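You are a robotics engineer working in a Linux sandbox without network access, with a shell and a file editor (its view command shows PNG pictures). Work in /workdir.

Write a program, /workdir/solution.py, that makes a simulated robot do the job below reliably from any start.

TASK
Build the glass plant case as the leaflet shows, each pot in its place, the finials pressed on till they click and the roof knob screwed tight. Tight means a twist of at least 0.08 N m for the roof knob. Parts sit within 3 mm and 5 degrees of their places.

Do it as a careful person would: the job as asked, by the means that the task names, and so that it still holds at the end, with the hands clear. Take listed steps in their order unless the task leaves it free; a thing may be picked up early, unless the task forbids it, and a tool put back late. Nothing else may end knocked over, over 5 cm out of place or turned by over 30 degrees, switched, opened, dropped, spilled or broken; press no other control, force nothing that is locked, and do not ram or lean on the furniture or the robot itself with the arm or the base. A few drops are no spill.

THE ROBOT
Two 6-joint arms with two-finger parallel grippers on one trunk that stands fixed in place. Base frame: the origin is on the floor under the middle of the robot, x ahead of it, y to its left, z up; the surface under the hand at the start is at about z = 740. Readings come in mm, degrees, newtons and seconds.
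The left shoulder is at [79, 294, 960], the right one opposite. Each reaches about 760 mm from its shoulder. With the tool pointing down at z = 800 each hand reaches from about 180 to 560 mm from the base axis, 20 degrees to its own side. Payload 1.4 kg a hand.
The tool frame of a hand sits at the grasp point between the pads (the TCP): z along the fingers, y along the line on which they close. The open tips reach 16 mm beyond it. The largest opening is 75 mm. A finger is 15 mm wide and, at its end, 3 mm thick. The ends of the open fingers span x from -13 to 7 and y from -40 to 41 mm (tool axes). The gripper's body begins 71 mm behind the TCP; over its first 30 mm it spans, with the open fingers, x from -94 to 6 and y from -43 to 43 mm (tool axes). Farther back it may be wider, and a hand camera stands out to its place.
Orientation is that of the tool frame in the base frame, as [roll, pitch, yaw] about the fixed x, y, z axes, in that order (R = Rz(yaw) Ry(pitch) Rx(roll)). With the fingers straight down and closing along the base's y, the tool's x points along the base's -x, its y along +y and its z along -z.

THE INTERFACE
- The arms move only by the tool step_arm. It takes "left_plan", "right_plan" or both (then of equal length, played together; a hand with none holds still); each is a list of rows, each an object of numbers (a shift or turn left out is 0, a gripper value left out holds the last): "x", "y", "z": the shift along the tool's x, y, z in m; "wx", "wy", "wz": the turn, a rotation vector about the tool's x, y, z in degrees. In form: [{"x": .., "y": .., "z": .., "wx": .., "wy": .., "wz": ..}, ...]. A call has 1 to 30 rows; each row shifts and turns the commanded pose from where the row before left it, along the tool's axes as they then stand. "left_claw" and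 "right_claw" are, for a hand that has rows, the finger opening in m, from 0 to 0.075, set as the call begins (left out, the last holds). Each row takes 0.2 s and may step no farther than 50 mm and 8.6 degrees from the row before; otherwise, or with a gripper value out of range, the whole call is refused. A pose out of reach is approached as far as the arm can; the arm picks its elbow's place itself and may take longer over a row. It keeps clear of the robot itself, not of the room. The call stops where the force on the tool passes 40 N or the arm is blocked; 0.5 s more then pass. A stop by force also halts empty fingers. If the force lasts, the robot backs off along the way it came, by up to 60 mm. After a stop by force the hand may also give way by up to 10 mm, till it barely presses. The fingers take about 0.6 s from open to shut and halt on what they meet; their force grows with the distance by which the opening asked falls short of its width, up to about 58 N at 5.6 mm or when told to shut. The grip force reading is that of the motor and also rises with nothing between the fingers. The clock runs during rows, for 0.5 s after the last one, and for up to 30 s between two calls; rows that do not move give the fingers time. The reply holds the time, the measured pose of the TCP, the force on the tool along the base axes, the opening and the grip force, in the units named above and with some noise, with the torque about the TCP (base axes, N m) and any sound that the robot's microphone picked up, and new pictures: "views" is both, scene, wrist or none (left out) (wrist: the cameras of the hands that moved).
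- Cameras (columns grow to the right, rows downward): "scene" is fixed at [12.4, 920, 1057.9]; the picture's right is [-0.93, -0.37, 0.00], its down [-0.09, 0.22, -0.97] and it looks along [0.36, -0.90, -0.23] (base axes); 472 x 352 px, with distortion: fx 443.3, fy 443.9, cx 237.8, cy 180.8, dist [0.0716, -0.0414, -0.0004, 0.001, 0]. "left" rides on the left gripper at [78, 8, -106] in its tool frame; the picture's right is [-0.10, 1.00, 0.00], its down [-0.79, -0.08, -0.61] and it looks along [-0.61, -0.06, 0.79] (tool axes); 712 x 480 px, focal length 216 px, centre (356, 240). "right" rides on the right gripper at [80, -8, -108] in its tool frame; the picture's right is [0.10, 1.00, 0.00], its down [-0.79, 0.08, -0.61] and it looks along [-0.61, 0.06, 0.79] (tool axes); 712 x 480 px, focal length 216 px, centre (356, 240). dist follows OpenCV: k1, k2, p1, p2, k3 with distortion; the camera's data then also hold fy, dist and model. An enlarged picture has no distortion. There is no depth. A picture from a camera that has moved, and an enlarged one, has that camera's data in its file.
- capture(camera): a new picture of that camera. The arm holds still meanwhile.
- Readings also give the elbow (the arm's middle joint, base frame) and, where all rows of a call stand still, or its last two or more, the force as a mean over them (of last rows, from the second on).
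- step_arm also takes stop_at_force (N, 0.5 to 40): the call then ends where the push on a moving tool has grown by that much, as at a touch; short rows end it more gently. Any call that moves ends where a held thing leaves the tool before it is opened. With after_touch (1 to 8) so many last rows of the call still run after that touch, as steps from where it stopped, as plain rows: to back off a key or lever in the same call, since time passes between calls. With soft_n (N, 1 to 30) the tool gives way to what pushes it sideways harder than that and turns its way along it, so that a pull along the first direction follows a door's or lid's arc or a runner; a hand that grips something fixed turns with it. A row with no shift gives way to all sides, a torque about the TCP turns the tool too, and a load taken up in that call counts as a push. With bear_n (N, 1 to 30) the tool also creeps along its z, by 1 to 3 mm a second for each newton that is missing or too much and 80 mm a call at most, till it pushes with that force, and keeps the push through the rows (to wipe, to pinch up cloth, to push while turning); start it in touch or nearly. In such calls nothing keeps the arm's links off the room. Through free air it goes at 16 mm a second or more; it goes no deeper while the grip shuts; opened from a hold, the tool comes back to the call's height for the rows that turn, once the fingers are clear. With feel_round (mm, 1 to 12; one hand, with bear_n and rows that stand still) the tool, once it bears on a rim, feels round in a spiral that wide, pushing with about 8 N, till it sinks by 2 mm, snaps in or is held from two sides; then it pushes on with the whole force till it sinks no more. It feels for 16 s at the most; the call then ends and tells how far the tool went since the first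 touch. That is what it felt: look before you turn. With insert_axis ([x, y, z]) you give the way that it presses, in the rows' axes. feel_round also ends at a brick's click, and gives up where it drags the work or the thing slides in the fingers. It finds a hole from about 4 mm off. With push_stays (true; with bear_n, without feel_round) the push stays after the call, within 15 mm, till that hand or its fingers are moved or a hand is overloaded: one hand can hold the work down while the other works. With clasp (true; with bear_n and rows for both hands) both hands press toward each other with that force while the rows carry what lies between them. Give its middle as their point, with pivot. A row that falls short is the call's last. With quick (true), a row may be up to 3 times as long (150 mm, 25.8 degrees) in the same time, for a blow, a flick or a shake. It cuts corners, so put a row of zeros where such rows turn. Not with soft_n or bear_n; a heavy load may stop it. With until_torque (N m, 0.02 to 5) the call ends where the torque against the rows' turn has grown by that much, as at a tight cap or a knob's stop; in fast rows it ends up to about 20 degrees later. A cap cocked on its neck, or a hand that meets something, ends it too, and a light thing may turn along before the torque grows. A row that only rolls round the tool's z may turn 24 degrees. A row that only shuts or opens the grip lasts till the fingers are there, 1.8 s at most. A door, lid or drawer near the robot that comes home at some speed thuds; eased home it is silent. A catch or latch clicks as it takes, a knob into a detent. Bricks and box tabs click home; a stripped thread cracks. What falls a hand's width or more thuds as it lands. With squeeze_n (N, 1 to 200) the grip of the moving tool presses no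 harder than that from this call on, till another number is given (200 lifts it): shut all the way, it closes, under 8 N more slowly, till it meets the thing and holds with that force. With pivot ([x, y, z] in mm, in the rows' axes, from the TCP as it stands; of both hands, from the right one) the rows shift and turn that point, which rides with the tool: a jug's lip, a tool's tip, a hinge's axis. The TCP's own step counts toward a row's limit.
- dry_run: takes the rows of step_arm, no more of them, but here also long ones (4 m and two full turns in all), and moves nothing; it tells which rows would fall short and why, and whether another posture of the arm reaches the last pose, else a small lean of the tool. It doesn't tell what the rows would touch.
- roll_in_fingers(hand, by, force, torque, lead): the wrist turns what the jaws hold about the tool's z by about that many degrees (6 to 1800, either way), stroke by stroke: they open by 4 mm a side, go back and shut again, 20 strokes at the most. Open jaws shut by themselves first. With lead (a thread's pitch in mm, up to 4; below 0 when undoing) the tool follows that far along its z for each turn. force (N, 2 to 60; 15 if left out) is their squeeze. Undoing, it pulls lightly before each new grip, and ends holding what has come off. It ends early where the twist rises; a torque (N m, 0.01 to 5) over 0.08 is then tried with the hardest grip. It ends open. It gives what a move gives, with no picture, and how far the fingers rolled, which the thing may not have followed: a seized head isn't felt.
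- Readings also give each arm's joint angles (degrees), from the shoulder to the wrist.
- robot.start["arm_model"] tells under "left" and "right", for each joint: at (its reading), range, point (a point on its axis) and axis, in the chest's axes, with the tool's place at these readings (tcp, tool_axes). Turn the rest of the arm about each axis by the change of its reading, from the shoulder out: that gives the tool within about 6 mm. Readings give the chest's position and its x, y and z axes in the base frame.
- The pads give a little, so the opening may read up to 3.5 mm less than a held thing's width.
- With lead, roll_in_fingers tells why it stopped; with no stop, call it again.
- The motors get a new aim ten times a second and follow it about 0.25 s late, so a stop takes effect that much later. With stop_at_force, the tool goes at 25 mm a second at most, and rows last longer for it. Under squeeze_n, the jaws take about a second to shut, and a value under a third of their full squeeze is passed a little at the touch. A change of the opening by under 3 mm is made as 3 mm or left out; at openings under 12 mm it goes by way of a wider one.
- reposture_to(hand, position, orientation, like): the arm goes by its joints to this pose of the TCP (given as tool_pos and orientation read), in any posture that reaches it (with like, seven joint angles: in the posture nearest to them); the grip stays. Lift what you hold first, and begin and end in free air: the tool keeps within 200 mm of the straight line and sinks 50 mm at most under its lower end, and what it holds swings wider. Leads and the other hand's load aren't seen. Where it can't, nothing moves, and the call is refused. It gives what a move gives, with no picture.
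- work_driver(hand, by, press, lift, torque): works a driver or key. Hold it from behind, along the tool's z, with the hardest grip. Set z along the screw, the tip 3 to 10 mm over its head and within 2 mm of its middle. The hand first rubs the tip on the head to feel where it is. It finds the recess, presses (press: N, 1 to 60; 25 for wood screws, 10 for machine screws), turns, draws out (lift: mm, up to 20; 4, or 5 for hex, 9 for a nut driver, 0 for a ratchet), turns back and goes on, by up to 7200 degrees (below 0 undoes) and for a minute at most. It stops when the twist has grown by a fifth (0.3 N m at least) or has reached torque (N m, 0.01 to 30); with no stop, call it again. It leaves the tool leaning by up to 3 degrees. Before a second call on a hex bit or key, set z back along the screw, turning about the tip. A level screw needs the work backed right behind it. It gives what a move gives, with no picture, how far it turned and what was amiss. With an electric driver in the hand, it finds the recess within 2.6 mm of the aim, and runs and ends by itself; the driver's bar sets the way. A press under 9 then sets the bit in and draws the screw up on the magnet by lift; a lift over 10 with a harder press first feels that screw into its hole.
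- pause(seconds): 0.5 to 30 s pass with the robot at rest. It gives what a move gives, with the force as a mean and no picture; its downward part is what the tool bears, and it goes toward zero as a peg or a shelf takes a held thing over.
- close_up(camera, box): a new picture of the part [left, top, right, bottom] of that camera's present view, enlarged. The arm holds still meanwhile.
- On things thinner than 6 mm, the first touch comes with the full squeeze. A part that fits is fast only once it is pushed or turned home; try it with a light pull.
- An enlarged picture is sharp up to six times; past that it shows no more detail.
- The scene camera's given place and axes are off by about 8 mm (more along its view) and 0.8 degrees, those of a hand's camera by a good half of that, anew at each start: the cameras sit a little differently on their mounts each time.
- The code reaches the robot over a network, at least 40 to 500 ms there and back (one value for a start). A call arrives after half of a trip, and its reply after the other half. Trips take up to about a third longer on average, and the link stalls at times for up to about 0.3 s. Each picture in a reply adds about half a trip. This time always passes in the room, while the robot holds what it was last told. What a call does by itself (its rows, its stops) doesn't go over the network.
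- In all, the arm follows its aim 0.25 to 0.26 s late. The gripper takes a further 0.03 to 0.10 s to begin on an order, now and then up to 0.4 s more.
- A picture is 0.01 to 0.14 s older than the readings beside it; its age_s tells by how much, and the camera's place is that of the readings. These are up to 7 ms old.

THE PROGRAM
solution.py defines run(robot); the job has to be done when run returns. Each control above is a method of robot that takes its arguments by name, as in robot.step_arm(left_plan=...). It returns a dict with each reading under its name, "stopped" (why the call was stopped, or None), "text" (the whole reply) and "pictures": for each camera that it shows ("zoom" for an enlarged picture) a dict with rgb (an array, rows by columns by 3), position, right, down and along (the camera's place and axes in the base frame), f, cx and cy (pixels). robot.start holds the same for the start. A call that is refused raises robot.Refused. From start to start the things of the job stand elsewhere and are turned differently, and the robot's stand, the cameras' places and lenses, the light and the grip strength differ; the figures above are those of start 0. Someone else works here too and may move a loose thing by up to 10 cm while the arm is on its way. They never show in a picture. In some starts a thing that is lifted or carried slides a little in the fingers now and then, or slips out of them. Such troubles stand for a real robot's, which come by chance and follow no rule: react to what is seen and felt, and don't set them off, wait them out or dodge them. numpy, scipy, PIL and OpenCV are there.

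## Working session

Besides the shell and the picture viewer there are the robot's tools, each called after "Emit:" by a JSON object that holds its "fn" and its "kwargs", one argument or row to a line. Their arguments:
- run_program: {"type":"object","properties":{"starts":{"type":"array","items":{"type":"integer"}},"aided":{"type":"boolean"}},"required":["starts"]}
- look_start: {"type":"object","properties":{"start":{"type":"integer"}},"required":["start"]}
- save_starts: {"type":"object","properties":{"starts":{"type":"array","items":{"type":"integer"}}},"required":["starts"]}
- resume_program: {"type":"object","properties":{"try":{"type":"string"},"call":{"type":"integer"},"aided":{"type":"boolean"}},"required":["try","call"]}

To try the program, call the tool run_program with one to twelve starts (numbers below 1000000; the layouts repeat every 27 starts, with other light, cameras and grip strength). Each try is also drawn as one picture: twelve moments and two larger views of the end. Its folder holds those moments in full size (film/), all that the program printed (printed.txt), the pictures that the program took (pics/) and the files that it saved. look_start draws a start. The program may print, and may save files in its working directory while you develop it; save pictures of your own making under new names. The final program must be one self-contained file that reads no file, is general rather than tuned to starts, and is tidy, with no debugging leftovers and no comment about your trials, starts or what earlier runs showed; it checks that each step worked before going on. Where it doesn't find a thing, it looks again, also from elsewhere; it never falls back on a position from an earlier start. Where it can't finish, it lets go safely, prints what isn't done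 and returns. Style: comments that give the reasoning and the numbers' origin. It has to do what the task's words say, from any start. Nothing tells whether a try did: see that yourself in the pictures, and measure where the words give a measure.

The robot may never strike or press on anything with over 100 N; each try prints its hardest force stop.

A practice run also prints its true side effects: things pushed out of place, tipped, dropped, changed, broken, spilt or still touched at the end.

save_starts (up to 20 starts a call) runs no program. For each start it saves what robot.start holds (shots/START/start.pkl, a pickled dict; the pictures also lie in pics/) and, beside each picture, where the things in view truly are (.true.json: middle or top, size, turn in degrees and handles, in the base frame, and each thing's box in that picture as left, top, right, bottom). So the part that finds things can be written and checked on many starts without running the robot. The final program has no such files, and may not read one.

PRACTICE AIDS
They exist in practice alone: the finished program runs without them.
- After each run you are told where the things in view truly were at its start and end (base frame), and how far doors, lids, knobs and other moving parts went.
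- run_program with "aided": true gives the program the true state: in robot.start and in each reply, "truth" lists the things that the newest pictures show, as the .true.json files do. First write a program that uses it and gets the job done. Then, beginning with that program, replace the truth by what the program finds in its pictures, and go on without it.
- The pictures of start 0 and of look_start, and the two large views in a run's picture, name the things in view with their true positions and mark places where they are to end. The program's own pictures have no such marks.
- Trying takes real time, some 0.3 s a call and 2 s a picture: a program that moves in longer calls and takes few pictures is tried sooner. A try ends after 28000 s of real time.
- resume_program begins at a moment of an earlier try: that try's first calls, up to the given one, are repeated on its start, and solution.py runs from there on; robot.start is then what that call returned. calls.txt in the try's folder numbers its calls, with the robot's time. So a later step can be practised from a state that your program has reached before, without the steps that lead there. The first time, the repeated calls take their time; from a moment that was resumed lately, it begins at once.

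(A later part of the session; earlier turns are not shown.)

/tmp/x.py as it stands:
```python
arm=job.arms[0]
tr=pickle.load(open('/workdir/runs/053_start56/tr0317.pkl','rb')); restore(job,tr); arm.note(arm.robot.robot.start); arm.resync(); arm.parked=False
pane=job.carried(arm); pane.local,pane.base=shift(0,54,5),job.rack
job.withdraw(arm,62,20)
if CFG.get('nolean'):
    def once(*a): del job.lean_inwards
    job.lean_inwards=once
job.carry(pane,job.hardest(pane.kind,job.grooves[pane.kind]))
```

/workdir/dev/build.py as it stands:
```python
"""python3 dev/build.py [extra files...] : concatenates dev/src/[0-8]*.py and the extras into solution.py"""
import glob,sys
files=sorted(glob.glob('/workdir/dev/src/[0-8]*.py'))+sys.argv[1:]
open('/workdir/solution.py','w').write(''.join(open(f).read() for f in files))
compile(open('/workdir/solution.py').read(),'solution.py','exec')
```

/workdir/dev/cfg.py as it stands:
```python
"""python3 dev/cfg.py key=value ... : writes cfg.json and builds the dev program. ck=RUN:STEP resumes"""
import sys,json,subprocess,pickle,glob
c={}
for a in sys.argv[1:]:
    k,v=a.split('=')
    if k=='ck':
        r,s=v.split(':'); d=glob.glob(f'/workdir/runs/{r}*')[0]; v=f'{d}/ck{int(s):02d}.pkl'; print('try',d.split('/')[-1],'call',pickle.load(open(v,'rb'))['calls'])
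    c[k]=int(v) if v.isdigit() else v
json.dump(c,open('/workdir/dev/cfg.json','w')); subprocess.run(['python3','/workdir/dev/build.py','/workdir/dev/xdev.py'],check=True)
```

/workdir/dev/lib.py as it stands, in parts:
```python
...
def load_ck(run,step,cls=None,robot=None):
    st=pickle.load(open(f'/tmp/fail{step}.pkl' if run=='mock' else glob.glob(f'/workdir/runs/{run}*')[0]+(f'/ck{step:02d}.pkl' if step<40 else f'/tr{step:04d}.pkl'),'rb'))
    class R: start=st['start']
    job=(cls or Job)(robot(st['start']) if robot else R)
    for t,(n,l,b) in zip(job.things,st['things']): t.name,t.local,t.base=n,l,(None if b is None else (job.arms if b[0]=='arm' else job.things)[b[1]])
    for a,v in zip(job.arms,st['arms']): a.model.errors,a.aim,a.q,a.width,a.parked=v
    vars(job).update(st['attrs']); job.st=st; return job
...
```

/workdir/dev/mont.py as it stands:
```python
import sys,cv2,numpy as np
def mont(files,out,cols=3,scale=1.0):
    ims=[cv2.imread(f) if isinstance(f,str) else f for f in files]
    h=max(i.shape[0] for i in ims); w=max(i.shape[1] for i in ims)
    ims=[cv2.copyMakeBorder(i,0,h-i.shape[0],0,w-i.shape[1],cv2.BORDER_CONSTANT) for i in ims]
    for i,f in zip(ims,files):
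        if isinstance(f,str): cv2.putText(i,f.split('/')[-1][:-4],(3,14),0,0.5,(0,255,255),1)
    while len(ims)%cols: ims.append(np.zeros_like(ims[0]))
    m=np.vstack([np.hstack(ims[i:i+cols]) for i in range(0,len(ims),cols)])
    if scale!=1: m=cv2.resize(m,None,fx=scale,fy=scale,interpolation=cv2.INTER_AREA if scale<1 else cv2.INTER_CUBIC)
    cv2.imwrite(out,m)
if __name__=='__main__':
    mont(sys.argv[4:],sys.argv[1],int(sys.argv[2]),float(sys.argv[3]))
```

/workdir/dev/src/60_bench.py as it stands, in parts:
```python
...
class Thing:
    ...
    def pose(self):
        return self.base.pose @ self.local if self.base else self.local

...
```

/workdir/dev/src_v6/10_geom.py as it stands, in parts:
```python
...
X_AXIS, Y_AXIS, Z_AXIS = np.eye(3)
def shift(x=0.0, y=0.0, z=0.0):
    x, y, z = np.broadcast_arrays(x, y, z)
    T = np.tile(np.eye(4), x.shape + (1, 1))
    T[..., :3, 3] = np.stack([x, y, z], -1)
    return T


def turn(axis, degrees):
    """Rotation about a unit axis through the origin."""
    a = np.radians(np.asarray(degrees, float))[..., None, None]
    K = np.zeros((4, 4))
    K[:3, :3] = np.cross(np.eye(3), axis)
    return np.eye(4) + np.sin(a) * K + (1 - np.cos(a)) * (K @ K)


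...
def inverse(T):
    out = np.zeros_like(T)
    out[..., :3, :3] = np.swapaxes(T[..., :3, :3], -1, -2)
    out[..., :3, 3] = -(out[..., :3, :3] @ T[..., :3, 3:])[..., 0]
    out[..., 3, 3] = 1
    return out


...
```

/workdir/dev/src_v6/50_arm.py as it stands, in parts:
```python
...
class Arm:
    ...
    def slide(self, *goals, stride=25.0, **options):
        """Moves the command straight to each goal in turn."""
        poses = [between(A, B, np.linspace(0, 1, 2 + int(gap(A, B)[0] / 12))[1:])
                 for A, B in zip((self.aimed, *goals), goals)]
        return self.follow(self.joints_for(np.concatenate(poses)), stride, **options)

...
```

```bash
cd /workdir/dev; cut -c1-170 ../runs/055*/trace.txt | head -60
```

```text
[0 0s] begin 07:36:29
[287 0s] STEP 12 the panes
[288 1s]       mv 9 at [506.93 442.9  876.13] lag [ 0.46 -1.54  1.38] rot 0.5 F [-7.4 -3.3 -1. ] w 20.5 Tz 0.02
[288 1s]  leg pane left from [501. 423. 819.] lean 19 to [490. 207. 838.] lean 19 plinth
[289 2s]       mv 5 at [442.72 432.78 948.51] lag [-0.15 -0.25 -0.31] rot 0.4 F [3.1 0.6 0.6] w 20.5 Tz 0.0
[290 4s]   look [451. 404. 752.]
[290 4s]     judge pane rack 0.90 [451.58 403.97 740.45] [0.33 0.33 0.33]
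[291 4s]       mv 5 at [496.76 441.79 879.36] lag [-0.12 -0.28  1.7 ] rot 0.4 F [-2.5 -1.1 -0.6] w 20.5 Tz 0.05
[292 5s]    fit#1 pane sh 0.90 n 219 su 2.0 d [-0.85 -0.84 -0.96 -1.06  4.45  0.09] sd [1.16 0.21 0.71 0.1  0.33 0.06]
[293 6s]       mv 4 at [507.12 442.61 878.4 ] lag [ 0.82 -1.08  2.03] rot 0.9 F [-4.1 -0.9 -1.3] w 20.5 Tz 0.0
[294 7s]       mv 6 at [507.14 422.79 819.36] lag [-0.18 -0.4   1.52] rot 0.5 F [1.8 0.4 0.2] w 20.5 Tz -0.01
[295 8s]       mv 1 at [507.35 422.49 819.46] lag [ 0.03 -0.71  1.62] rot 0.4 F [-2.8 -0.1  0.1] w 2.5 Tz -0.1
[296 10s]       mv 5 at [507.65 423.27 845.86] lag [ 0.37  0.08 -1.01] rot 0.5 F [ 0.3  0.8 -2.4] w 2.5 Tz 0.0
[297 11s]    fit#2 pane(lifted) sh 0.74 n 127 su 0.7 d [ 0.12 -0.6  -0.42  0.03  0.05 -0.21] sd [0.76 0.11 1.37 0.11 0.47 0.13]
[297 11s]    fit#3 pane(lifted) sh 0.79 n 189 su 0.7 d [-0.45 -0.1   0.95 -0.04  0.19 -0.  ] sd [0.52 0.12 0.24 0.17 0.19 0.09]
[297 11s]    fit#4 pane(lifted) sh 0.54 n 126 su 4.3 d [-3.28  2.82 -8.37 -2.02  6.48  0.01] sd [1.3  0.23 0.27 0.58 0.46 0.12]
[298 13s]       mv 11 at [489.48 206.15 983.64] lag [-0.15 -0.85  1.09] rot 0.6 F [-2.8  0.7 -2.2] w 2.5 Tz -0.01
[299 14s]    fit#5 pane(held) sh 0.82 n 146 su 1.4 d [ 0.04 -1.82 -0.62 -0.28  0.04  0.16] sd [0.7  0.11 0.87 0.08 0.36 0.12]
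[299 14s]    fit#6 plinth sh 0.79 n 366 su 1.2 d [1.25 0.49 0.73 0.1  0.11 0.08] sd [0.3  0.17 0.39 0.11 0.12 0.13]
[299 14s]    rel seat [ -3.14   1.08 142.9 ]
[300 15s]       mv 2 at [490.53 207.67 976.75] lag [-0.46 -1.17  0.92] rot 0.2 F [-2.2 -0.4 -2.1] w 2.5 Tz 0.0
[301 16s]       mv 2 at [490.51 209.07 975.56] lag [-0.79 -0.6   0.36] rot 0.4 F [ 2.6 -1.2  0.3] w 2.5 Tz 0.0
[302 16s]       mv 3 at [490.75 208.3  966.36] lag [-0.71 -1.28  0.12] rot 0.4 F [ 4.5 -0.4  0.5] w 2.5 Tz 0.04
[303 17s]       mv 3 at [490.58 208.43 956.86] lag [-0.95 -1.37 -0.42] rot 0.3 F [ 3.5 -0.3  0.7] w 2.5 Tz 0.02
[304 18s]       mv 3 at [490.21 209.04 948.27] lag [-1.46 -0.93 -0.04] rot 0.3 F [ 2.9 -0.2 -0.2] w 2.5 Tz 0.02
[305 19s]       mv 3 at [491.05 208.78 939.66] lag [-0.91 -1.12  0.31] rot 0.3 F [ 3.  -0.9 -0.3] w 2.5 Tz 0.01
[306 21s]       mv 4 at [491.05 208.72 926.05] lag [-0.86 -1.21 -0.32] rot 0.2 F [ 3.8 -1.1 -0.3] w 2.5 Tz 0.02
[307 22s]       mv 4 at [491.15 208.86 912.85] lag [-0.71 -1.12 -0.55] rot 0.3 F [ 2.8 -0.8 -1.2] w 2.5 Tz -0.01
[308 24s]       mv 4 at [491.06 208.89 901.14] lag [-0.7  -1.09  0.72] rot 0.4 F [ 1.7  0.  -0.3] w 2.5 Tz 0.01
[309 26s]       mv 4 at [491.17 208.63 888.73] lag [-0.53 -1.34  1.28] rot 0.5 F [ 0.1 -0.7 -0.4] w 2.5 Tz 0.0
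[310 27s]       mv 4 at [491.2  208.37 875.54] lag [-0.4  -1.69  1.07] rot 0.2 F [-3.3  0.1 -1.5] w 2.5 Tz 0.0
[311 29s]       mv 4 at [491.71 208.41 862.93] lag [ 0.22 -1.84  1.45] rot 0.1 F [ 0.2  0.2 -0.8] w 2.5 Tz 0.05
[312 31s]       mv 4 at [491.6  209.23 849.02] lag [ 0.42 -1.2   0.53] rot 0.4 F [ 1.9 -0.2 -1. ] w 2.5 Tz 0.01
[313 32s]       mv 4 at [491.44 208.86 838.42] lag [ 0.53 -1.42  2.91] rot 0.4 F [-0.6  0.2  2.3] w 2.5 Tz -0.01
[314 34s]       mv 3 at [490.94 207.95 837.13] lag [ 0.24 -2.33  5.6 ] rot 0.6 F [ 1.6 -0.7  9. ] w 2.5 Tz -0.03
[314 34s]   lowered h -3.6 lag 5.6 F [ 1.6 -0.7  9. ]
[315 35s]       mv 2 at [490.96 206.76 838.71] lag [-0.48 -1.62  2.82] rot 0.3 F [0.4 0.  2.3] w 2.5 Tz -0.05
[316 37s]       mv 9 at [491.85 225.32 898.  ] lag [ 1.06 -1.72  0.66] rot 0.5 F [ 6.  -0.6  1.2] w 12.4 Tz 0.02
[317 37s]    fit#7 pane sh 0.81 n 138 su 0.8 d [ 0.76  0.24 -0.32  0.16  0.11  0.08] sd [1.22 0.16 0.88 0.1  0.61 0.08]
```

```bash
cd /workdir/dev; python3 - <<'E'
s=open('/tmp/x.py').read()
s=s.replace("def once(*a): del job.lean_inwards","""def once(arm,pane,slot):
        del job.lean_inwards; h=slot.pose@shift(z=10); arm.slide(h@turn(X_AXIS,-1.8)@inverse(h)@arm.aimed,stride=8)""")
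open('/tmp/x.py','w').write(s)
E
python3 cfg.py ck=053_start56:12 halt=14 extra=/tmp/x.py nolean=1 moves=1
```

```text
try 053_start56 call 287
```

Emit:
{"fn": "resume_program", "kwargs": {
  "try": "053_start56",
  "call": 313
}}

```text
start 56: the program ran to its end; ended at 1029 s after 461 calls; force stops 0; side effects: case pane3 is still touched; picture: runs/056_start56/film.png
truly, at the start (base frame, mm): case plinth middle [437.0, 200.0, 752.0], turned -90.0 degrees; pot grid middle [346.0, 400.0, 758.0], turned -54.0 degrees; orange thumb pot middle [488.0, 594.0, 773.0], turned -161.0 degrees; blue thumb pot middle [360.0, 608.0, 773.0], turned -65.0 degrees; yellow thumb pot middle [306.0, 146.0, 773.0], turned -19.0 degrees; white thumb pot middle [347.0, 537.0, 773.0], turned 36.0 degrees; corner post middle [559.0, -174.0, 819.0], turned -97.0 degrees; corner post middle [605.0, -180.0, 819.0], turned -97.0 degrees; corner post middle [651.0, -186.0, 819.0], turned -97.0 degrees; corner post middle [696.0, -192.0, 819.0], turned -97.0 degrees; short pane middle [510.0, 401.0, 799.0], turned -75.0 degrees; short pane middle [544.0, 410.0, 799.0], turned -75.0 degrees; long pane middle [579.0, 419.0, 799.0], turned -75.0 degrees; long pane middle [614.0, 429.0, 799.0], turned -75.0 degrees; top frame middle [373.0, -6.0, 745.0], turned -179.0 degrees; glazed roof middle [561.0, -19.0, 775.0], turned -116.0 degrees
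truly, at the end (base frame, mm): case plinth middle [437.0, 200.0, 752.0], turned -90.0 degrees; pot grid middle [437.0, 200.0, 764.0], turned -90.0 degrees; orange thumb pot middle [459.0, 237.0, 779.0], turned -158.0 degrees; blue thumb pot middle [458.0, 165.0, 779.0], turned -178.0 degrees; yellow thumb pot middle [416.0, 236.0, 779.0], turned 43.0 degrees; white thumb pot middle [414.0, 165.0, 779.0], turned 127.0 degrees; corner post middle [492.0, 280.0, 821.0], turned 0.0 degrees; corner post middle [382.0, 280.0, 821.0], turned 0.0 degrees; corner post middle [492.0, 120.0, 821.0], turned -90.0 degrees; corner post middle [382.0, 120.0, 821.0], turned 0.0 degrees; short pane middle [417.0, 394.0, 799.0], turned -76.0 degrees; short pane middle [451.0, 404.0, 799.0], turned -76.0 degrees; long pane middle [486.0, 413.0, 799.0], turned -76.0 degrees; long pane middle [490.0, 201.0, 964.0], turned -87.0 degrees; top frame middle [373.0, -6.0, 745.0], turned -179.0 degrees; glazed roof middle [561.0, -19.0, 775.0], turned -116.0 degrees
step 12 the panes call 748 Traceback (most recent call last):
  File "solution.py", line 2688, in run
    if CFG.get('extra') and i==CFG.get('extra_at',first): exec(open(CFG['extra']).read(),dict(globals(),job=job)); break
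                                                          ~~~~^^^^^^^^^^^^^^^^^^^^^^^^^^^^^^^^^^^^^^^^^^^^^^^^^^^
  File "<string>", line 9, in <module>
  File "solution.py", line 2403, in carry
    self.set_down(thing, self.leg)
    ~~~~~~~~~~~~~^^^^^^^^^^^^^^^^^
  File "solution.py", line 2294, in set_down
    raise Trouble("the %s does not go in" % thing.name)
<run_path>.Trouble: the pane does not go in
```

```bash
cd /workdir/dev; cut -c1-150 ../runs/056*/trace.txt | sed -n 12,52p
```

```text
[295 8s]       mv 1 at [507.36 422.69 820.07] lag [ 0.2  -0.42  2.08] rot 0.4 F [-0.6  0.7  0.3] w 2.5 Tz -0.05
[296 9s]       mv 4 at [508.41 422.93 819.71] lag [-0.62 -0.71  1.88] rot 0.4 F [-5.8 -0.6 -0.1] w 2.5 Tz -0.05
[297 11s]       mv 5 at [518.44 426.65 841.92] lag [ 9.44  3.01 -4.94] rot 2.6 F [-2.   0.2 -7.7] w 2.5 Tz 0.04
[298 12s]    fit#2 pane(lifted) sh 0.69 n 128 su 3.4 d [ 1.38 -7.24  5.64 -3.88 -0.51  0.71] sd [0.7  0.13 1.38 0.13 0.44 0.16]
[299 13s]       mv 2 at [518.44 426.65 842.02] lag [ 9.47  3.02 -4.87] rot 2.6 F [-0.9 -0.4 -8. ] w 2.5 Tz 0.02
[300 14s]    fit#3 pane(lifted) sh 0.75 n 132 su 0.9 d [ 0.32 -1.29 -0.23 -0.41 -0.01  0.34] sd [0.61 0.13 1.34 0.12 0.4  0.16]
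[300 14s]    fit#4 pane(lifted) sh 0.40 n 97 su 2.6 d [ 4.72  1.53 -1.98  0.25 -0.4  -0.36] sd [1.9  0.3  0.61 0.3  0.31 0.17]
[300 14s]    fit#5 pane(lifted) sh 0.71 n 193 su 3.0 d [  0.34   1.14 -12.56   0.74   0.18  -0.65] sd [1.15 0.17 0.3  0.35 0.36 0.11]
[301 16s]       mv 4 at [509.72 425.73 840.93] lag [7.74 0.66 0.9 ] rot 2.1 F [ 5.   1.  -1.4] w 2.5 Tz 0.03
[302 17s]       mv 3 at [508.72 425.61 841.15] lag [12.2   1.04  1.55] rot 3.2 F [ 3.8  1.5 -1.3] w 2.5 Tz 0.1
[303 18s]       mv 3 at [508.03 426.09 840.97] lag [16.27  1.93  1.87] rot 4.3 F [ 4.8  1.6 -0.2] w 2.5 Tz 0.06
[304 19s]       mv 3 at [506.87 425.8  842.24] lag [19.4   2.34  3.45] rot 4.7 F [3.9 0.6 3.3] w 2.5 Tz 0.07
[305 21s]       mv 3 at [500.1  422.42 842.93] lag [16.09 -0.52  5.48] rot 4.3 F [2.7 1.  5. ] w 2.5 Tz 0.16
[306 21s]       mv 2 at [500.32 422.42 842.04] lag [14.98 -2.44  6.64] rot 4.0 F [3.1 1.7 8. ] w 2.5 Tz 0.1
[307 23s]       mv 3 at [499.06 424.29 837.85] lag [13.06 -1.69 11.4 ] rot 4.1 F [ 1.   2.8 14.9] w 2.5 Tz 0.09
[307 23s]   lowered h 21.9 lag 11.4 F [ 1.   2.8 14.9]
[308 24s]       mv 2 at [499.06 424.19 837.85] lag [13.11 -1.77 11.37] rot 4.1 F [ 1.8  4.  14.6] w 2.5 Tz 0.12
[309 25s]    fit#6 pane(lifted) sh 0.79 n 110 su 1.6 d [ 0.73  1.56 -6.86  0.77 -0.47  0.23] sd [0.93 0.18 1.48 0.19 0.57 0.19]
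[310 26s]       mv 3 at [498.97 423.7  839.45] lag [13.07 -2.25  7.09] rot 4.0 F [-2.3  1.4  5.8] w 2.5 Tz 0.1
[311 29s]   ! step_arm None ['left hand out of reach, approached as far as the arm can: row 8 (row 8: joint 4 at its end (1 is at the shoulder); short
[311 29s]       mv 11 at [494.76 264.17 984.03] lag [ 5.03 54.91 -0.8 ] rot 2.4 F [ 2.7  0.  -0.2] w 2.5 Tz 0.03
[312 30s]    fit#7 pane(held) sh 0.88 n 154 su 0.6 d [-0.11  0.45 -0.14  0.24  0.04 -0.33] sd [0.66 0.11 0.89 0.09 0.34 0.13]
[312 30s]    fit#8 plinth sh 0.73 n 603 su 2.0 d [ 1.66  0.18  1.58 -0.12  0.24 -0.05] sd [0.12 0.12 0.27 0.09 0.07 0.06]
[312 30s]    fit#9 plinth sh 0.74 n 592 su 0.7 d [ 1.6   0.14  1.56 -0.17  0.29 -0.02] sd [0.12 0.13 0.28 0.1  0.08 0.06]
[312 30s]    fit#10 plinth sh 0.74 n 594 su 0.3 d [ 1.6   0.16  1.62 -0.17  0.31 -0.03] sd [0.12 0.13 0.28 0.1  0.08 0.06]
[312 30s]    rel seat [ 54.78  -5.12 140.92]
[313 31s]       mv 2 at [495.97 263.35 985.4 ] lag [ 4.11 53.89 -0.89] rot 2.6 F [-2.6  0.2 -3.2] w 2.5 Tz 0.04
[314 32s]    fit#11 pane(held) sh 0.83 n 147 su 0.5 d [-0.08  0.08 -0.42  0.11 -0.01 -0.12] sd [0.64 0.11 0.9  0.08 0.33 0.13]
[314 32s]    fit#12 plinth sh 0.76 n 593 su 1.3 d [ 1.19 -0.25  0.39 -0.13  0.18  0.02] sd [0.12 0.13 0.27 0.08 0.07 0.05]
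[314 32s]    rel seat [ 53.96  -7.19 143.04]
[315 33s]       mv 2 at [495.97 263.35 985.4 ] lag [ 4.61 54.17 -0.16] rot 2.7 F [-2.3  0.3 -2.6] w 2.5 Tz -0.01
[316 34s]    fit#13 pane(held) sh 0.82 n 145 su 0.3 d [ 0.    0.12 -0.4   0.14 -0.   -0.03] sd [0.66 0.11 0.91 0.08 0.34 0.13]
[316 34s]    fit#14 plinth sh 0.76 n 596 su 1.4 d [ 1.22 -0.29  0.4  -0.15  0.17  0.05] sd [0.12 0.13 0.27 0.08 0.07 0.05]
[316 34s]    rel seat [ 54.03  -7.22 142.64]
[317 35s]       mv 2 at [496.07 263.36 985.39] lag [ 4.69 54.08 -0.57] rot 2.7 F [-2.2 -0.4 -2.3] w 2.5 Tz 0.0
[318 36s]       mv 3 at [496.65 262.46 978.41] lag [ 5.27 53.19  0.44] rot 2.2 F [ 1.9  0.5 -0.2] w 2.5 Tz 0.02
[319 37s]       mv 6 at [492.96 225.39 978.36] lag [ 4.3  53.43  0.64] rot 2.4 F [-1.6  0.8 -2.4] w 2.5 Tz 0.05
[320 38s]       mv 3 at [492.01 213.62 977.95] lag [ 4.24 52.95  0.58] rot 2.3 F [6.  0.4 1.2] w 2.5 Tz -0.01
[321 39s]       mv 2 at [491.53 211.92 977.66] lag [ 4.12 54.3   0.21] rot 2.4 F [ 2.7 -0.3 -0.3] w 2.5 Tz -0.02
[322 40s]       mv 2 at [491.46 209.61 978.34] lag [ 4.04 53.84  0.62] rot 2.2 F [-6.7  1.3 -4.3] w 2.5 Tz 0.02
[323 41s]       mv 3 at [491.2  209.33 968.36] lag [ 3.91 53.67 -0.43] rot 1.9 F [ 3.8 -0.6 -0.3] w 2.5 Tz -0.02
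```

```bash
cd /workdir/dev; grep -h "out of reach" ../runs/056*/trace.txt | cut -c1-500 | head -3; grep -h "out of reach" ../runs/0[45]*/trace.txt | sed -E 's/^\[[^]]*\] *//' | cut -c1-220 | sed -E 's/[0-9]+\.[0-9]/N/g;s/row [0-9]+/row R/g' | sort | uniq -c; grep -h -A1 -B1 "out of reach" ../runs/0[0-4]*/trace.txt | grep -A1 -B1 "out of reach" | grep -A1 "out of reach" | grep -B1 " mv " | cut -c1-220 | head -20; grep -v "mv \|fit#" ../runs/056*/trace.txt | cut -c1-140 | sed -n 8,50p; cat > /tmp/t1.py <<'E'
from lib import *
job=load_ck('053_start56',12); print(job.arms[0].kin.limits)
E
cp /tmp/t1.py t1.py; ./py t1.py
```

```text
[311 29s]   ! step_arm None ['left hand out of reach, approached as far as the arm can: row 8 (row 8: joint 4 at its end (1 is at the shoulder); short by 9.0 mm and 1.0 degrees)']
     13 ! step_arm None ['left hand out of reach, approached as far as the arm can: row R (row R: joint 4 at its end (1 is at the shoulder); short by N mm and N degrees)']
      2 ! step_arm None ['right hand out of reach, approached as far as the arm can: row R (row R: joint 4 at its end (1 is at the shoulder); short by N mm and N degrees)']
[700 1225s]   ! step_arm None ['left hand out of reach, approached as far as the arm can: row 6 (row 6: joint 4 at its end (1 is at the shoulder); short by 10.0 mm and 0.0 degrees)']
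[700 1225s]       mv 7 at [363.97  79.35 989.37] lag [ -1.55  -2.56 -11.09] rot 0.2 F [-1.2  0.6  0. ] w 46.2 Tz -0.03
[312 30s]    rel seat [ 54.78  -5.12 140.92]
[314 32s]    rel seat [ 53.96  -7.19 143.04]
[316 34s]    rel seat [ 54.03  -7.22 142.64]
[335 58s]   lowered h -4.0 lag 2.6 F [1.8 0.3 5.9]
[338 65s]   TROUBLE the pane does not sit in its place
[338 65s]  leg pane left from [491. 198. 830.] lean 23 to [490. 207. 838.] lean 30 plinth
[340 68s]   look [435. 203. 752.]
[340 68s]     judge plinth 0.91 [435.79 203.63 740.51] [0.33 0.33 0.33]
[355 83s]    rel seat [ -9.21   6.43 159.6 ]
[357 86s]    rel seat [ -0.42   4.58 143.97]
[367 98s]   lowered h 79.3 lag 15.4 F [-2.3 -7.  23.3]
[370 103s]    rel seat [ -0.54   5.24 142.04]
[381 115s]   lowered h 77.6 lag 14.1 F [-1.  -5.4 21.4]
[384 119s]    rel seat [  3.87   7.6  142.29]
[386 121s]    rel seat [ -1.2    4.15 144.51]
[394 129s]   lowered h 96.4 lag 7.3 F [ 1.6 -3.9  9.2]
[397 133s]    rel seat [ -1.95   5.21 141.5 ]
[408 144s]   lowered h 74.5 lag 10.7 F [-1.  -5.  17.1]
[411 149s]    rel seat [  1.49   4.52 145.15]
[422 159s]   lowered h 97.1 lag 7.6 F [ 1.9 -3.3  9.5]
[425 163s]    rel seat [ -1.61   5.2  141.72]
[435 173s]   lowered h 88.8 lag 12.1 F [-0.6 -4.7 15.2]
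[436 175s]   TROUBLE the pane does not go in
[438 178s]   look [436. 204. 752.]
[438 178s]     judge plinth 0.77 [434.98 202.6  740.51] [0.33 0.33 0.33]
[438 178s]  leg pane left from [424. 237. 973.] lean 15 to [490. 207. 838.] lean 30 plinth
[440 181s]    rel seat [ -1.08   6.1  144.08]
[448 189s]   lowered h 92.1 lag 7.6 F [-2.9 -3.1  9.3]
[451 192s]    rel seat [  0.52   5.12 142.18]
[459 200s]   lowered h 92.2 lag 6.7 F [ 2.5 -2.7 11. ]
[462 203s]    rel seat [ -1.41   4.69 142.85]
[472 214s]   lowered h 88.8 lag 11.9 F [-2.9 -5.  15.6]
[475 218s]    rel seat [ -0.66   5.52 142.63]
[485 228s]   lowered h 89.5 lag 13.2 F [-1.4 -5.3 18. ]
[488 232s]    rel seat [ -1.13   4.62 144.35]
[497 241s]   lowered h 93.6 lag 4.6 F [ 3.3 -3.7  8.7]
[500 245s]    rel seat [  0.06   5.17 142.74]
[509 255s]   lowered h 88.9 lag 12.6 F [-1.7 -5.1 16.9]
[510 258s]   TROUBLE the pane does not go in
[512 260s]   look [435. 203. 752.]
[512 260s]     judge plinth 0.83 [435.35 202.74 740.48] [0.33 0.33 0.33]
[512 260s]  leg pane left from [424. 235. 973.] lean 15 to [490. 207. 838.] lean 30 plinth
[514 263s]    rel seat [ -0.96   5.29 143.61]
[[-148.  173.]
 [ -88.  118.]
 [   2.  175.]
 [ -88.   88.]
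 [   2.  178.]
 [-118.  118.]]
```

```bash
cd /workdir/dev; wc -l src/*.py; cat src/50_arm.py
```

```text
    13 src/00_head.py
   251 src/10_geom.py
   128 src/20_kin.py
   192 src/30_parts.py
   114 src/35_kinds.py
   213 src/40_vision.py
   125 src/42_search.py
    49 src/45_calib.py
   141 src/50_arm.py
   196 src/60_bench.py
   236 src/65_survey.py
   319 src/70_plan.py
   323 src/75_hands.py
   288 src/80_job.py
  2588 total


# ---------------------------------------------------------------------------------------------
# Moving and looking with one arm
# ---------------------------------------------------------------------------------------------

class Trouble(Exception):
    """A step did not work out."""


def camera_pose(picture):
    T = shift(*picture["position"])
    axes = np.array([picture["right"], picture["down"], picture["along"]]).T
    T[:3, :3] = Rotation.from_matrix(axes).as_matrix()
    return T


class Arm:
    """Poses given to and by this class are true poses; joint angles are readings."""

    def __init__(self, robot, hand):
        self.robot, self.hand = robot, hand
        self.side = 1 if hand == "left" else -1
        self.kin = Kinematics(robot.start["arm_model"][hand], np.array(robot.start["chest position"]))
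        self.held_width = 0.0  # what the fingers read when they closed on their load
        self.clicked = False
        self.note(robot.start)
        mount = inverse(self.kin.forward(self.q)) @ camera_pose(robot.start["pictures"][hand])
        self.model = ArmModel(self.kin, mount)
        self.aim = self.kin.forward(self.q)  # the commanded pose, in the readings' terms
        self.sag = np.zeros(3)  # how far off its command the tool last came to rest in free air
        self.parked = False

    def note(self, reply):
        read = shift(*reply[self.hand + "_tool_pos"])
        read[:3, :3] = Rotation.from_euler("xyz", reply[self.hand + "_orientation"], degrees=True).as_matrix()
        self.q = self.kin.joints_for(read)
        self.width = reply[self.hand + "_width"]
        self.force = np.array(reply[self.hand + "_ft_force"])
        self.twist = reply[self.hand + "_ft_torque"][2]
        self.clicked |= any(sound in reply["text"] for sound in ("snap", "click"))
        self.reply = reply

    def resync(self):
        """After the robot has changed the command by itself, that is taken to be where the tool is."""
        self.aim = self.kin.forward(self.q)

    @property
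    def slipped(self):
        return self.width < max(self.held_width - 5, self.held_width / 2)

    @property
    def pose(self):
        return self.model.true_pose(self.q)

    def joints_for(self, T):
        return self.model.joints_for(T)

    def play(self, rows, opening=None, **options):
        """Sends rows of (shift in mm, turn in degrees). Says whether the robot stopped them."""
        keys = ("x", "y", "z", "wx", "wy", "wz")
        plan = [dict(zip(keys, map(float, np.multiply(row, [1e-3] * 3 + [1] * 3)))) for row in rows]
        if opening is not None:
            options[self.hand + "_claw"] = float(np.clip(opening, 0, 75)) / 1000
        for first in range(0, len(plan), 30):
            self.note(self.robot.step_arm(**{self.hand + "_plan": plan[first:first + 30]}, **options))
            if self.reply["stopped"]:
                self.resync()
                break
        else:
            self.aim = functools.reduce(np.matmul, from_vector(rows), self.aim)
        if self.slipped:
            raise Trouble("the %s hand lost its load" % self.hand)
        return bool(self.reply["stopped"])

    def follow(self, postures, stride=40.0, wait=0, **options):
        """Passes through these postures, at up to `stride` mm a row, easing in and out, after
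        `wait` rows at rest."""
        corners = np.vstack([self.kin.joints_for(self.aim), postures])
        fine = np.vstack([np.linspace(a, b, 12, endpoint=False) for a, b in zip(corners, corners[1:])]
                         + [corners[-1:]])
        poses = self.kin.forward(fine)
        distance, angle = gap(poses[:-1], poses[1:])
        way = np.r_[0, np.cumsum(np.maximum(distance, 5.5 * angle))] / stride
        count = int(np.ceil(way[-1] + 1.0)) if way[-1] > 0.3 else 1
        speeds = np.minimum(np.minimum(np.arange(count), np.arange(count)[::-1]) / 2 + 0.5, 1)
        marks = np.r_[0, np.cumsum(speeds)] / speeds.sum() * way[-1]
        poses = self.kin.forward(np.transpose([np.interp(marks, way, joint) for joint in fine.T]))
        rows = np.pad(to_vector(inverse(poses[:-1]) @ poses[1:]), ((wait, 1), (0, 0)))
        return self.play(rows, **options)

    @property
    def aimed(self):
        """Where the tool would be if nothing held it back."""
        return self.model.true_pose(self.kin.joints_for(self.aim))

    @property
    def lag(self):
        """How far the tool is held above its command."""
        return self.pose[2, 3] - self.aimed[2, 3]

    def slide(self, *goals, stride=25.0, **options):
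        """Moves the command straight to each goal in turn."""
        poses = [between(A, B, np.linspace(0, 1, 2 + int(gap(A, B)[0] / 12))[1:])
                 for A, B in zip((self.aimed, *goals), goals)]
        return self.follow(self.joints_for(np.concatenate(poses)), stride, **options)

    def nudge(self, goal, point, share, down=0.0):
        """Changes the command by a share of what the tool lacks to the goal, turning about a point
        of the tool frame, and takes it `down` besides."""
        here = shift(*place_of(self.pose, point))
        miss = to_vector(inverse(here) @ goal @ inverse(self.pose) @ here)
        return self.slide(raised(here @ from_vector(share * miss) @ inverse(here) @ self.aimed, -down), stride=12)

    def settle(self, goal, points=((0, 0, 0),), within=0.6):
        """Brings some points of the tool frame to where they are at the goal. The joints stick and
        then slip by about a millimetre, so each correction takes only part of the miss."""
        for _ in range(5):
            if norm((apply(goal, points) - apply(self.pose, points)) * [1, 1, 0.5], axis=1).max() < within:
                break
            self.nudge(goal, np.mean(points, 0), 0.7)
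        self.sag = np.clip((self.pose - self.aimed)[:3, 3], -3, 3)

    def set_fingers(self, opening, **options):
        self.play([np.zeros(6)], opening, **options)

    def picture(self, box):
        return self.robot.close_up(camera=self.hand, box=[float(side) for side in box])["pictures"]["zoom"]

    def view(self, point=None, radius=0.0, box=None):
        """A new picture: whole, or enlarged to a box of pixels or to `radius` mm round a point."""
        whole = self.robot.start["pictures"][self.hand]
        size = np.array(whole["rgb"].shape[1::-1], float)
        if point is not None:
            seen = place_of(inverse(self.pose @ self.model.mount()), point)
            depth = max(seen[2], 30)
            half = size / 2 * np.clip(2 * radius * whole["f"] / depth / size[1], 1 / 6, 1)
            middle = np.clip(seen[:2] / depth * whole["f"] + size / 2, half, size - half)
            box = (*(middle - half), *(middle + half))
        picture = self.picture(box or (0, 0, *size))
        return View(picture, self.pose @ self.model.mount(), hand_solids(self.width) @ inverse(self.pose))
```

```bash
cd /workdir/dev; cat src/60_bench.py
```

```text
# ---------------------------------------------------------------------------------------------
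# What stands on the table, and how the arms get about without touching it
# ---------------------------------------------------------------------------------------------

NOWHERE = shift(z=-2000)  # where a thing is kept while its place is not known


class Thing:
    """A part or a holder. Its pose is kept relative to `base`: a holder, the plinth or an arm."""

    def __init__(self, name, kind, local=NOWHERE, base=None):
        self.name, self.kind, self.shape = name, kind, kind.shape
        self.local, self.base = local, base

    @property
    def pose(self):
        return self.base.pose @ self.local if self.base else self.local

    @property
    def middle(self):
        return place_of(self.pose, self.shape.middle)

    @property
    def lost(self):
        return self.pose[2, 3] < 0

    def put(self, pose, base=None):
        self.base = base
        self.local = inverse(base.pose) @ pose if base else pose

    def stance(self, pose):
        return min(self.kind.stances, key=lambda stance: abs(lean_of(stance) - lean_of(pose)))

    def lay(self, seen):
        """Notes that it lies on the table, in the stance nearest to how it was seen."""
        stance = self.stance(seen)
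        yaw = bearing(seen[:, 2]) if lean_of(stance) > 45 else yaw_of(seen)
        foot = place_of(seen, self.shape.middle) - place_of(turn(Z_AXIS, yaw) @ stance, self.shape.middle)
        self.put(flat_pose(foot[0], foot[1], TABLE, yaw) @ stance)


class Bench:
    # The table (set low, since fingertips must come close to it), the arms' platform with their
    # feet and its mast, and a ceiling below what the mast carries.
    FIXED = [box(0, 2000, -2000, 2000, 0, TABLE - 3), box(-300, 176, -420, 420, 780, 850),
             block(55, 55, 850, 1010, 68, 300), block(55, 55, 850, 1010, 68, -300),
             block(50, 50, 850, 2000, -50), block(2000, 2000, 1400, 2000)]
    PACE = np.array([7, 7, 6, 4, 4, 2.5])  # about how many mm the hand moves per degree of a joint

    def __init__(self, robot):
        self.arms = [Arm(robot, "left"), Arm(robot, "right")]
        self.things = []
        self.barred = []  # further room that is kept out of

    def add(self, *details):
        self.things.append(Thing(*details))
        return self.things[-1]

    def carried(self, arm):
        return next((thing for thing in self.things if thing.base is arm), None)

    def family(self, thing):
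        return [thing] + [other for other in self.things if other.base is thing]

    def solids(self, without=()):
        things = [thing for thing in self.things if thing not in without and not thing.lost]
        return np.concatenate([np.array(self.FIXED + self.barred)]
                              + [thing.shape.solids @ inverse(thing.pose) for thing in things])

    def blockers(self, without=()):
        """The solids that may hide one thing behind another."""
        things = [thing for thing in self.things if thing not in without and not thing.lost]
        return np.concatenate([self.FIXED[1:]] + [thing.shape.opaque @ inverse(thing.pose) for thing in things])

    def clearance(self, arm, q, width, solids, load=None):
        """For each posture, the least room between these solids and the hand, the forearm and a
        load (points in the tool frame), or between the hand and its own upper arm."""
        q = np.reshape(q, (-1, 6))
        if len(q) > 60:
            return np.concatenate([self.clearance(arm, some, width, solids, load)
                                   for some in np.array_split(q, 2)])
        spheres = hand_spheres(round(width), tuple(arm.model.given_mount[:3, 3]))
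        if load is not None:
            spheres = np.vstack([spheres, np.c_[load, np.zeros(len(load))]])
        centres = apply(arm.model.true_pose(q), spheres[:, :3])
        links, points = arm.kin.links(q + arm.model.joint_errors(q)), arm.kin.points
        shoulder, elbow, fourth = (place_of(links[j], points[j])[:, None] for j in (1, 2, 3))
        motor = place_of(links[3], points[4] - (46, 0, 0))[:, None]  # that of joint 5 stands out
        forearm = np.hstack([motor, fourth + np.linspace(0, 0.7, 4)[:, None] * (elbow - fourth)])
        along = np.clip(((centres - shoulder) * unit(elbow - shoulder)).sum(-1, keepdims=True), 0, 264)
        own = norm(centres - shoulder - along * unit(elbow - shoulder), axis=-1) - 36
        solids = np.concatenate([solids, [block(70, 70, 850, 1300, 75, -315 * arm.side)]])  # the parked arm
        room = np.minimum(depth_outside(solids, centres), own) - spheres[:, 3]
        return np.minimum(room.min(1), depth_outside(solids, forearm).min(1) - 44)

    @staticmethod
    def stopovers(arm, ends):
        """Postures that a way between two others is likely to need."""
        back = np.array([0, -1, 0, 1, 0, 0])  # this raises the wrist at any reach and keeps its pitch
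        sides = []
        for q in ends:
            tool = arm.model.true_pose(q)
            near = arm.joints_for(np.concatenate([raised(tool, [40, 90, 150]), tool @ shift(z=[-50, -100])]))
            sides.append(np.vstack([q + np.outer(range(4, 45, 5), back), near, near + 10 * back, near + 20 * back]))
        # Turning the hand while it is drawn in or stretched out gets it round things that it can't
        # pass over.
        rng = np.random.default_rng(0)
        first, last = (rng.choice(side, 130) for side in sides)
        middles = first + rng.uniform(0, 1, first.shape) * (last - first)
        middles += rng.uniform(-1, 1, first.shape) * [10, 8, 25, 25, 15, 15]
        return np.clip(np.vstack([*sides, middles]), *(arm.kin.limits + [3, -3]).T)

    def route(self, arm, goal, width):
        """Postures that lead to the goal with room to spare, or None. It is the shortest way in a
        net of stopovers, whose links are only checked when they are about to be used."""
        held = self.carried(arm)
        solids = self.solids([held])
        load = apply(held.local, held.shape.hull) if held else None
        ends = np.array([arm.q, goal])
        room = self.clearance(arm, ends, width, solids, load)
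        if room[1] < -2 or arm.kin.slack(goal) < -1:
            return None

        def apart(a, b):
            return norm((a[:, None] - b) * self.PACE, axis=-1)

        def spare(q, ample=14):
            # A moving arm cuts corners by a centimetre, so the room must grow away from the ends.
            wanted = np.minimum((room + 0.06 * apart(q, ends)).min(1), ample) - 1
            return self.clearance(arm, q, width, solids, load) - wanted

        @functools.cache
        def spare_between(a, b, ample):
            return spare(np.linspace(nodes[a], nodes[b], 3 + int(lengths[a, b] / 20)), ample).min()

        nodes = self.stopovers(arm, ends)
        nodes = np.vstack([ends, nodes[(arm.kin.slack(nodes) > -5) & (spare(nodes) > -2)]])
        lengths = apart(nodes, nodes)
        for ample, allowance in [(25, 0)] * bool(held) + [(14, 0), (14, 5)]:  # a load may slide down
            costs = lengths + 25
            for _ in range(400):
                before = dijkstra(costs, indices=1, return_predecessors=True)[1]
                way = [0]
                while way[-1] not in (1, -9999):
                    way.append(before[way[-1]])
                if way[-1] != 1:
                    break
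                blocked = [(a, b) for a, b in zip(way, way[1:]) if spare_between(a, b, ample) < -allowance]
                if not blocked:
                    return nodes[way[1:]]
                for a, b in blocked:
                    costs[a, b] = costs[b, a] = np.inf
        return None

    def go(self, arm, *choices, opening=None):
        if gap(arm.pose, arm.aimed)[0] > 6:
            arm.resync()
        ways = (self.route(arm, arm.joints_for(tool), opening or arm.width) for tool in choices[:6])
        way = next((way for way in ways if way is not None), None)
        if way is None:
            raise Trouble("no free way for the %s arm" % arm.hand)
        arm.parked = False
        if arm.follow(way, 36 if self.carried(arm) else 46, opening=opening):
            raise Trouble("the %s arm was stopped: %s" % (arm.hand, arm.reply["stopped"]))

    def park(self, arm):
        """Out to its own side, where the other arm never comes."""
        if not arm.parked:
            self.go(arm, pointing((225, 510 * arm.side, 1010), 50 * arm.side))
            arm.parked = True

    def travel(self, arm, *choices, opening=None):
        """Goes to the first of these tool poses that there is a way to."""
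        for other in self.arms:
            if other is not arm:
                self.park(other)
        self.go(arm, *choices, opening=opening)

    def viewpoints(self, arm, point, distance, without=()):
        """Tool poses that the arm can take with a point about this far off in the clear part of
        its camera's view, the camera's places, and a cost for each."""
        turned, tilt, side, back = combinations(range(-90, 91, 30), range(-15, 61, 15), (-25, 0, 25),
                                                np.array([1, 1.35, 1.8, 2.4]) * (distance - 120))
        # The point is put 20 degrees off the fingers' line, where they hide least.
        tools = (pointing(point, bearing(point[:2] - arm.kin.base), tilt, side) @ turn(Z_AXIS, -turned)
                 @ shift(0.36 * (back + 108) - 80, 0, -back))
        q = arm.joints_for(tools)
        keep = np.flatnonzero(arm.kin.slack(q) > 4)
        keep = keep[self.clearance(arm, q[keep], arm.width, self.solids([self.carried(arm)])) > 16]
        eyes = place_of(tools[keep], arm.model.given_mount[:3, 3])
        slant = np.degrees(np.arccos(unit(eyes - point)[:, 2]))
        blockers = self.blockers(without)
        blocked = sum(hidden(blockers, point + (9 * a, 9 * b, 0), eyes, 2) for a, b in CORNERS)
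        return tools[keep], eyes, norm(eyes - point, axis=1) / distance + (slant / 60) ** 2 + 0.5 * blocked
```

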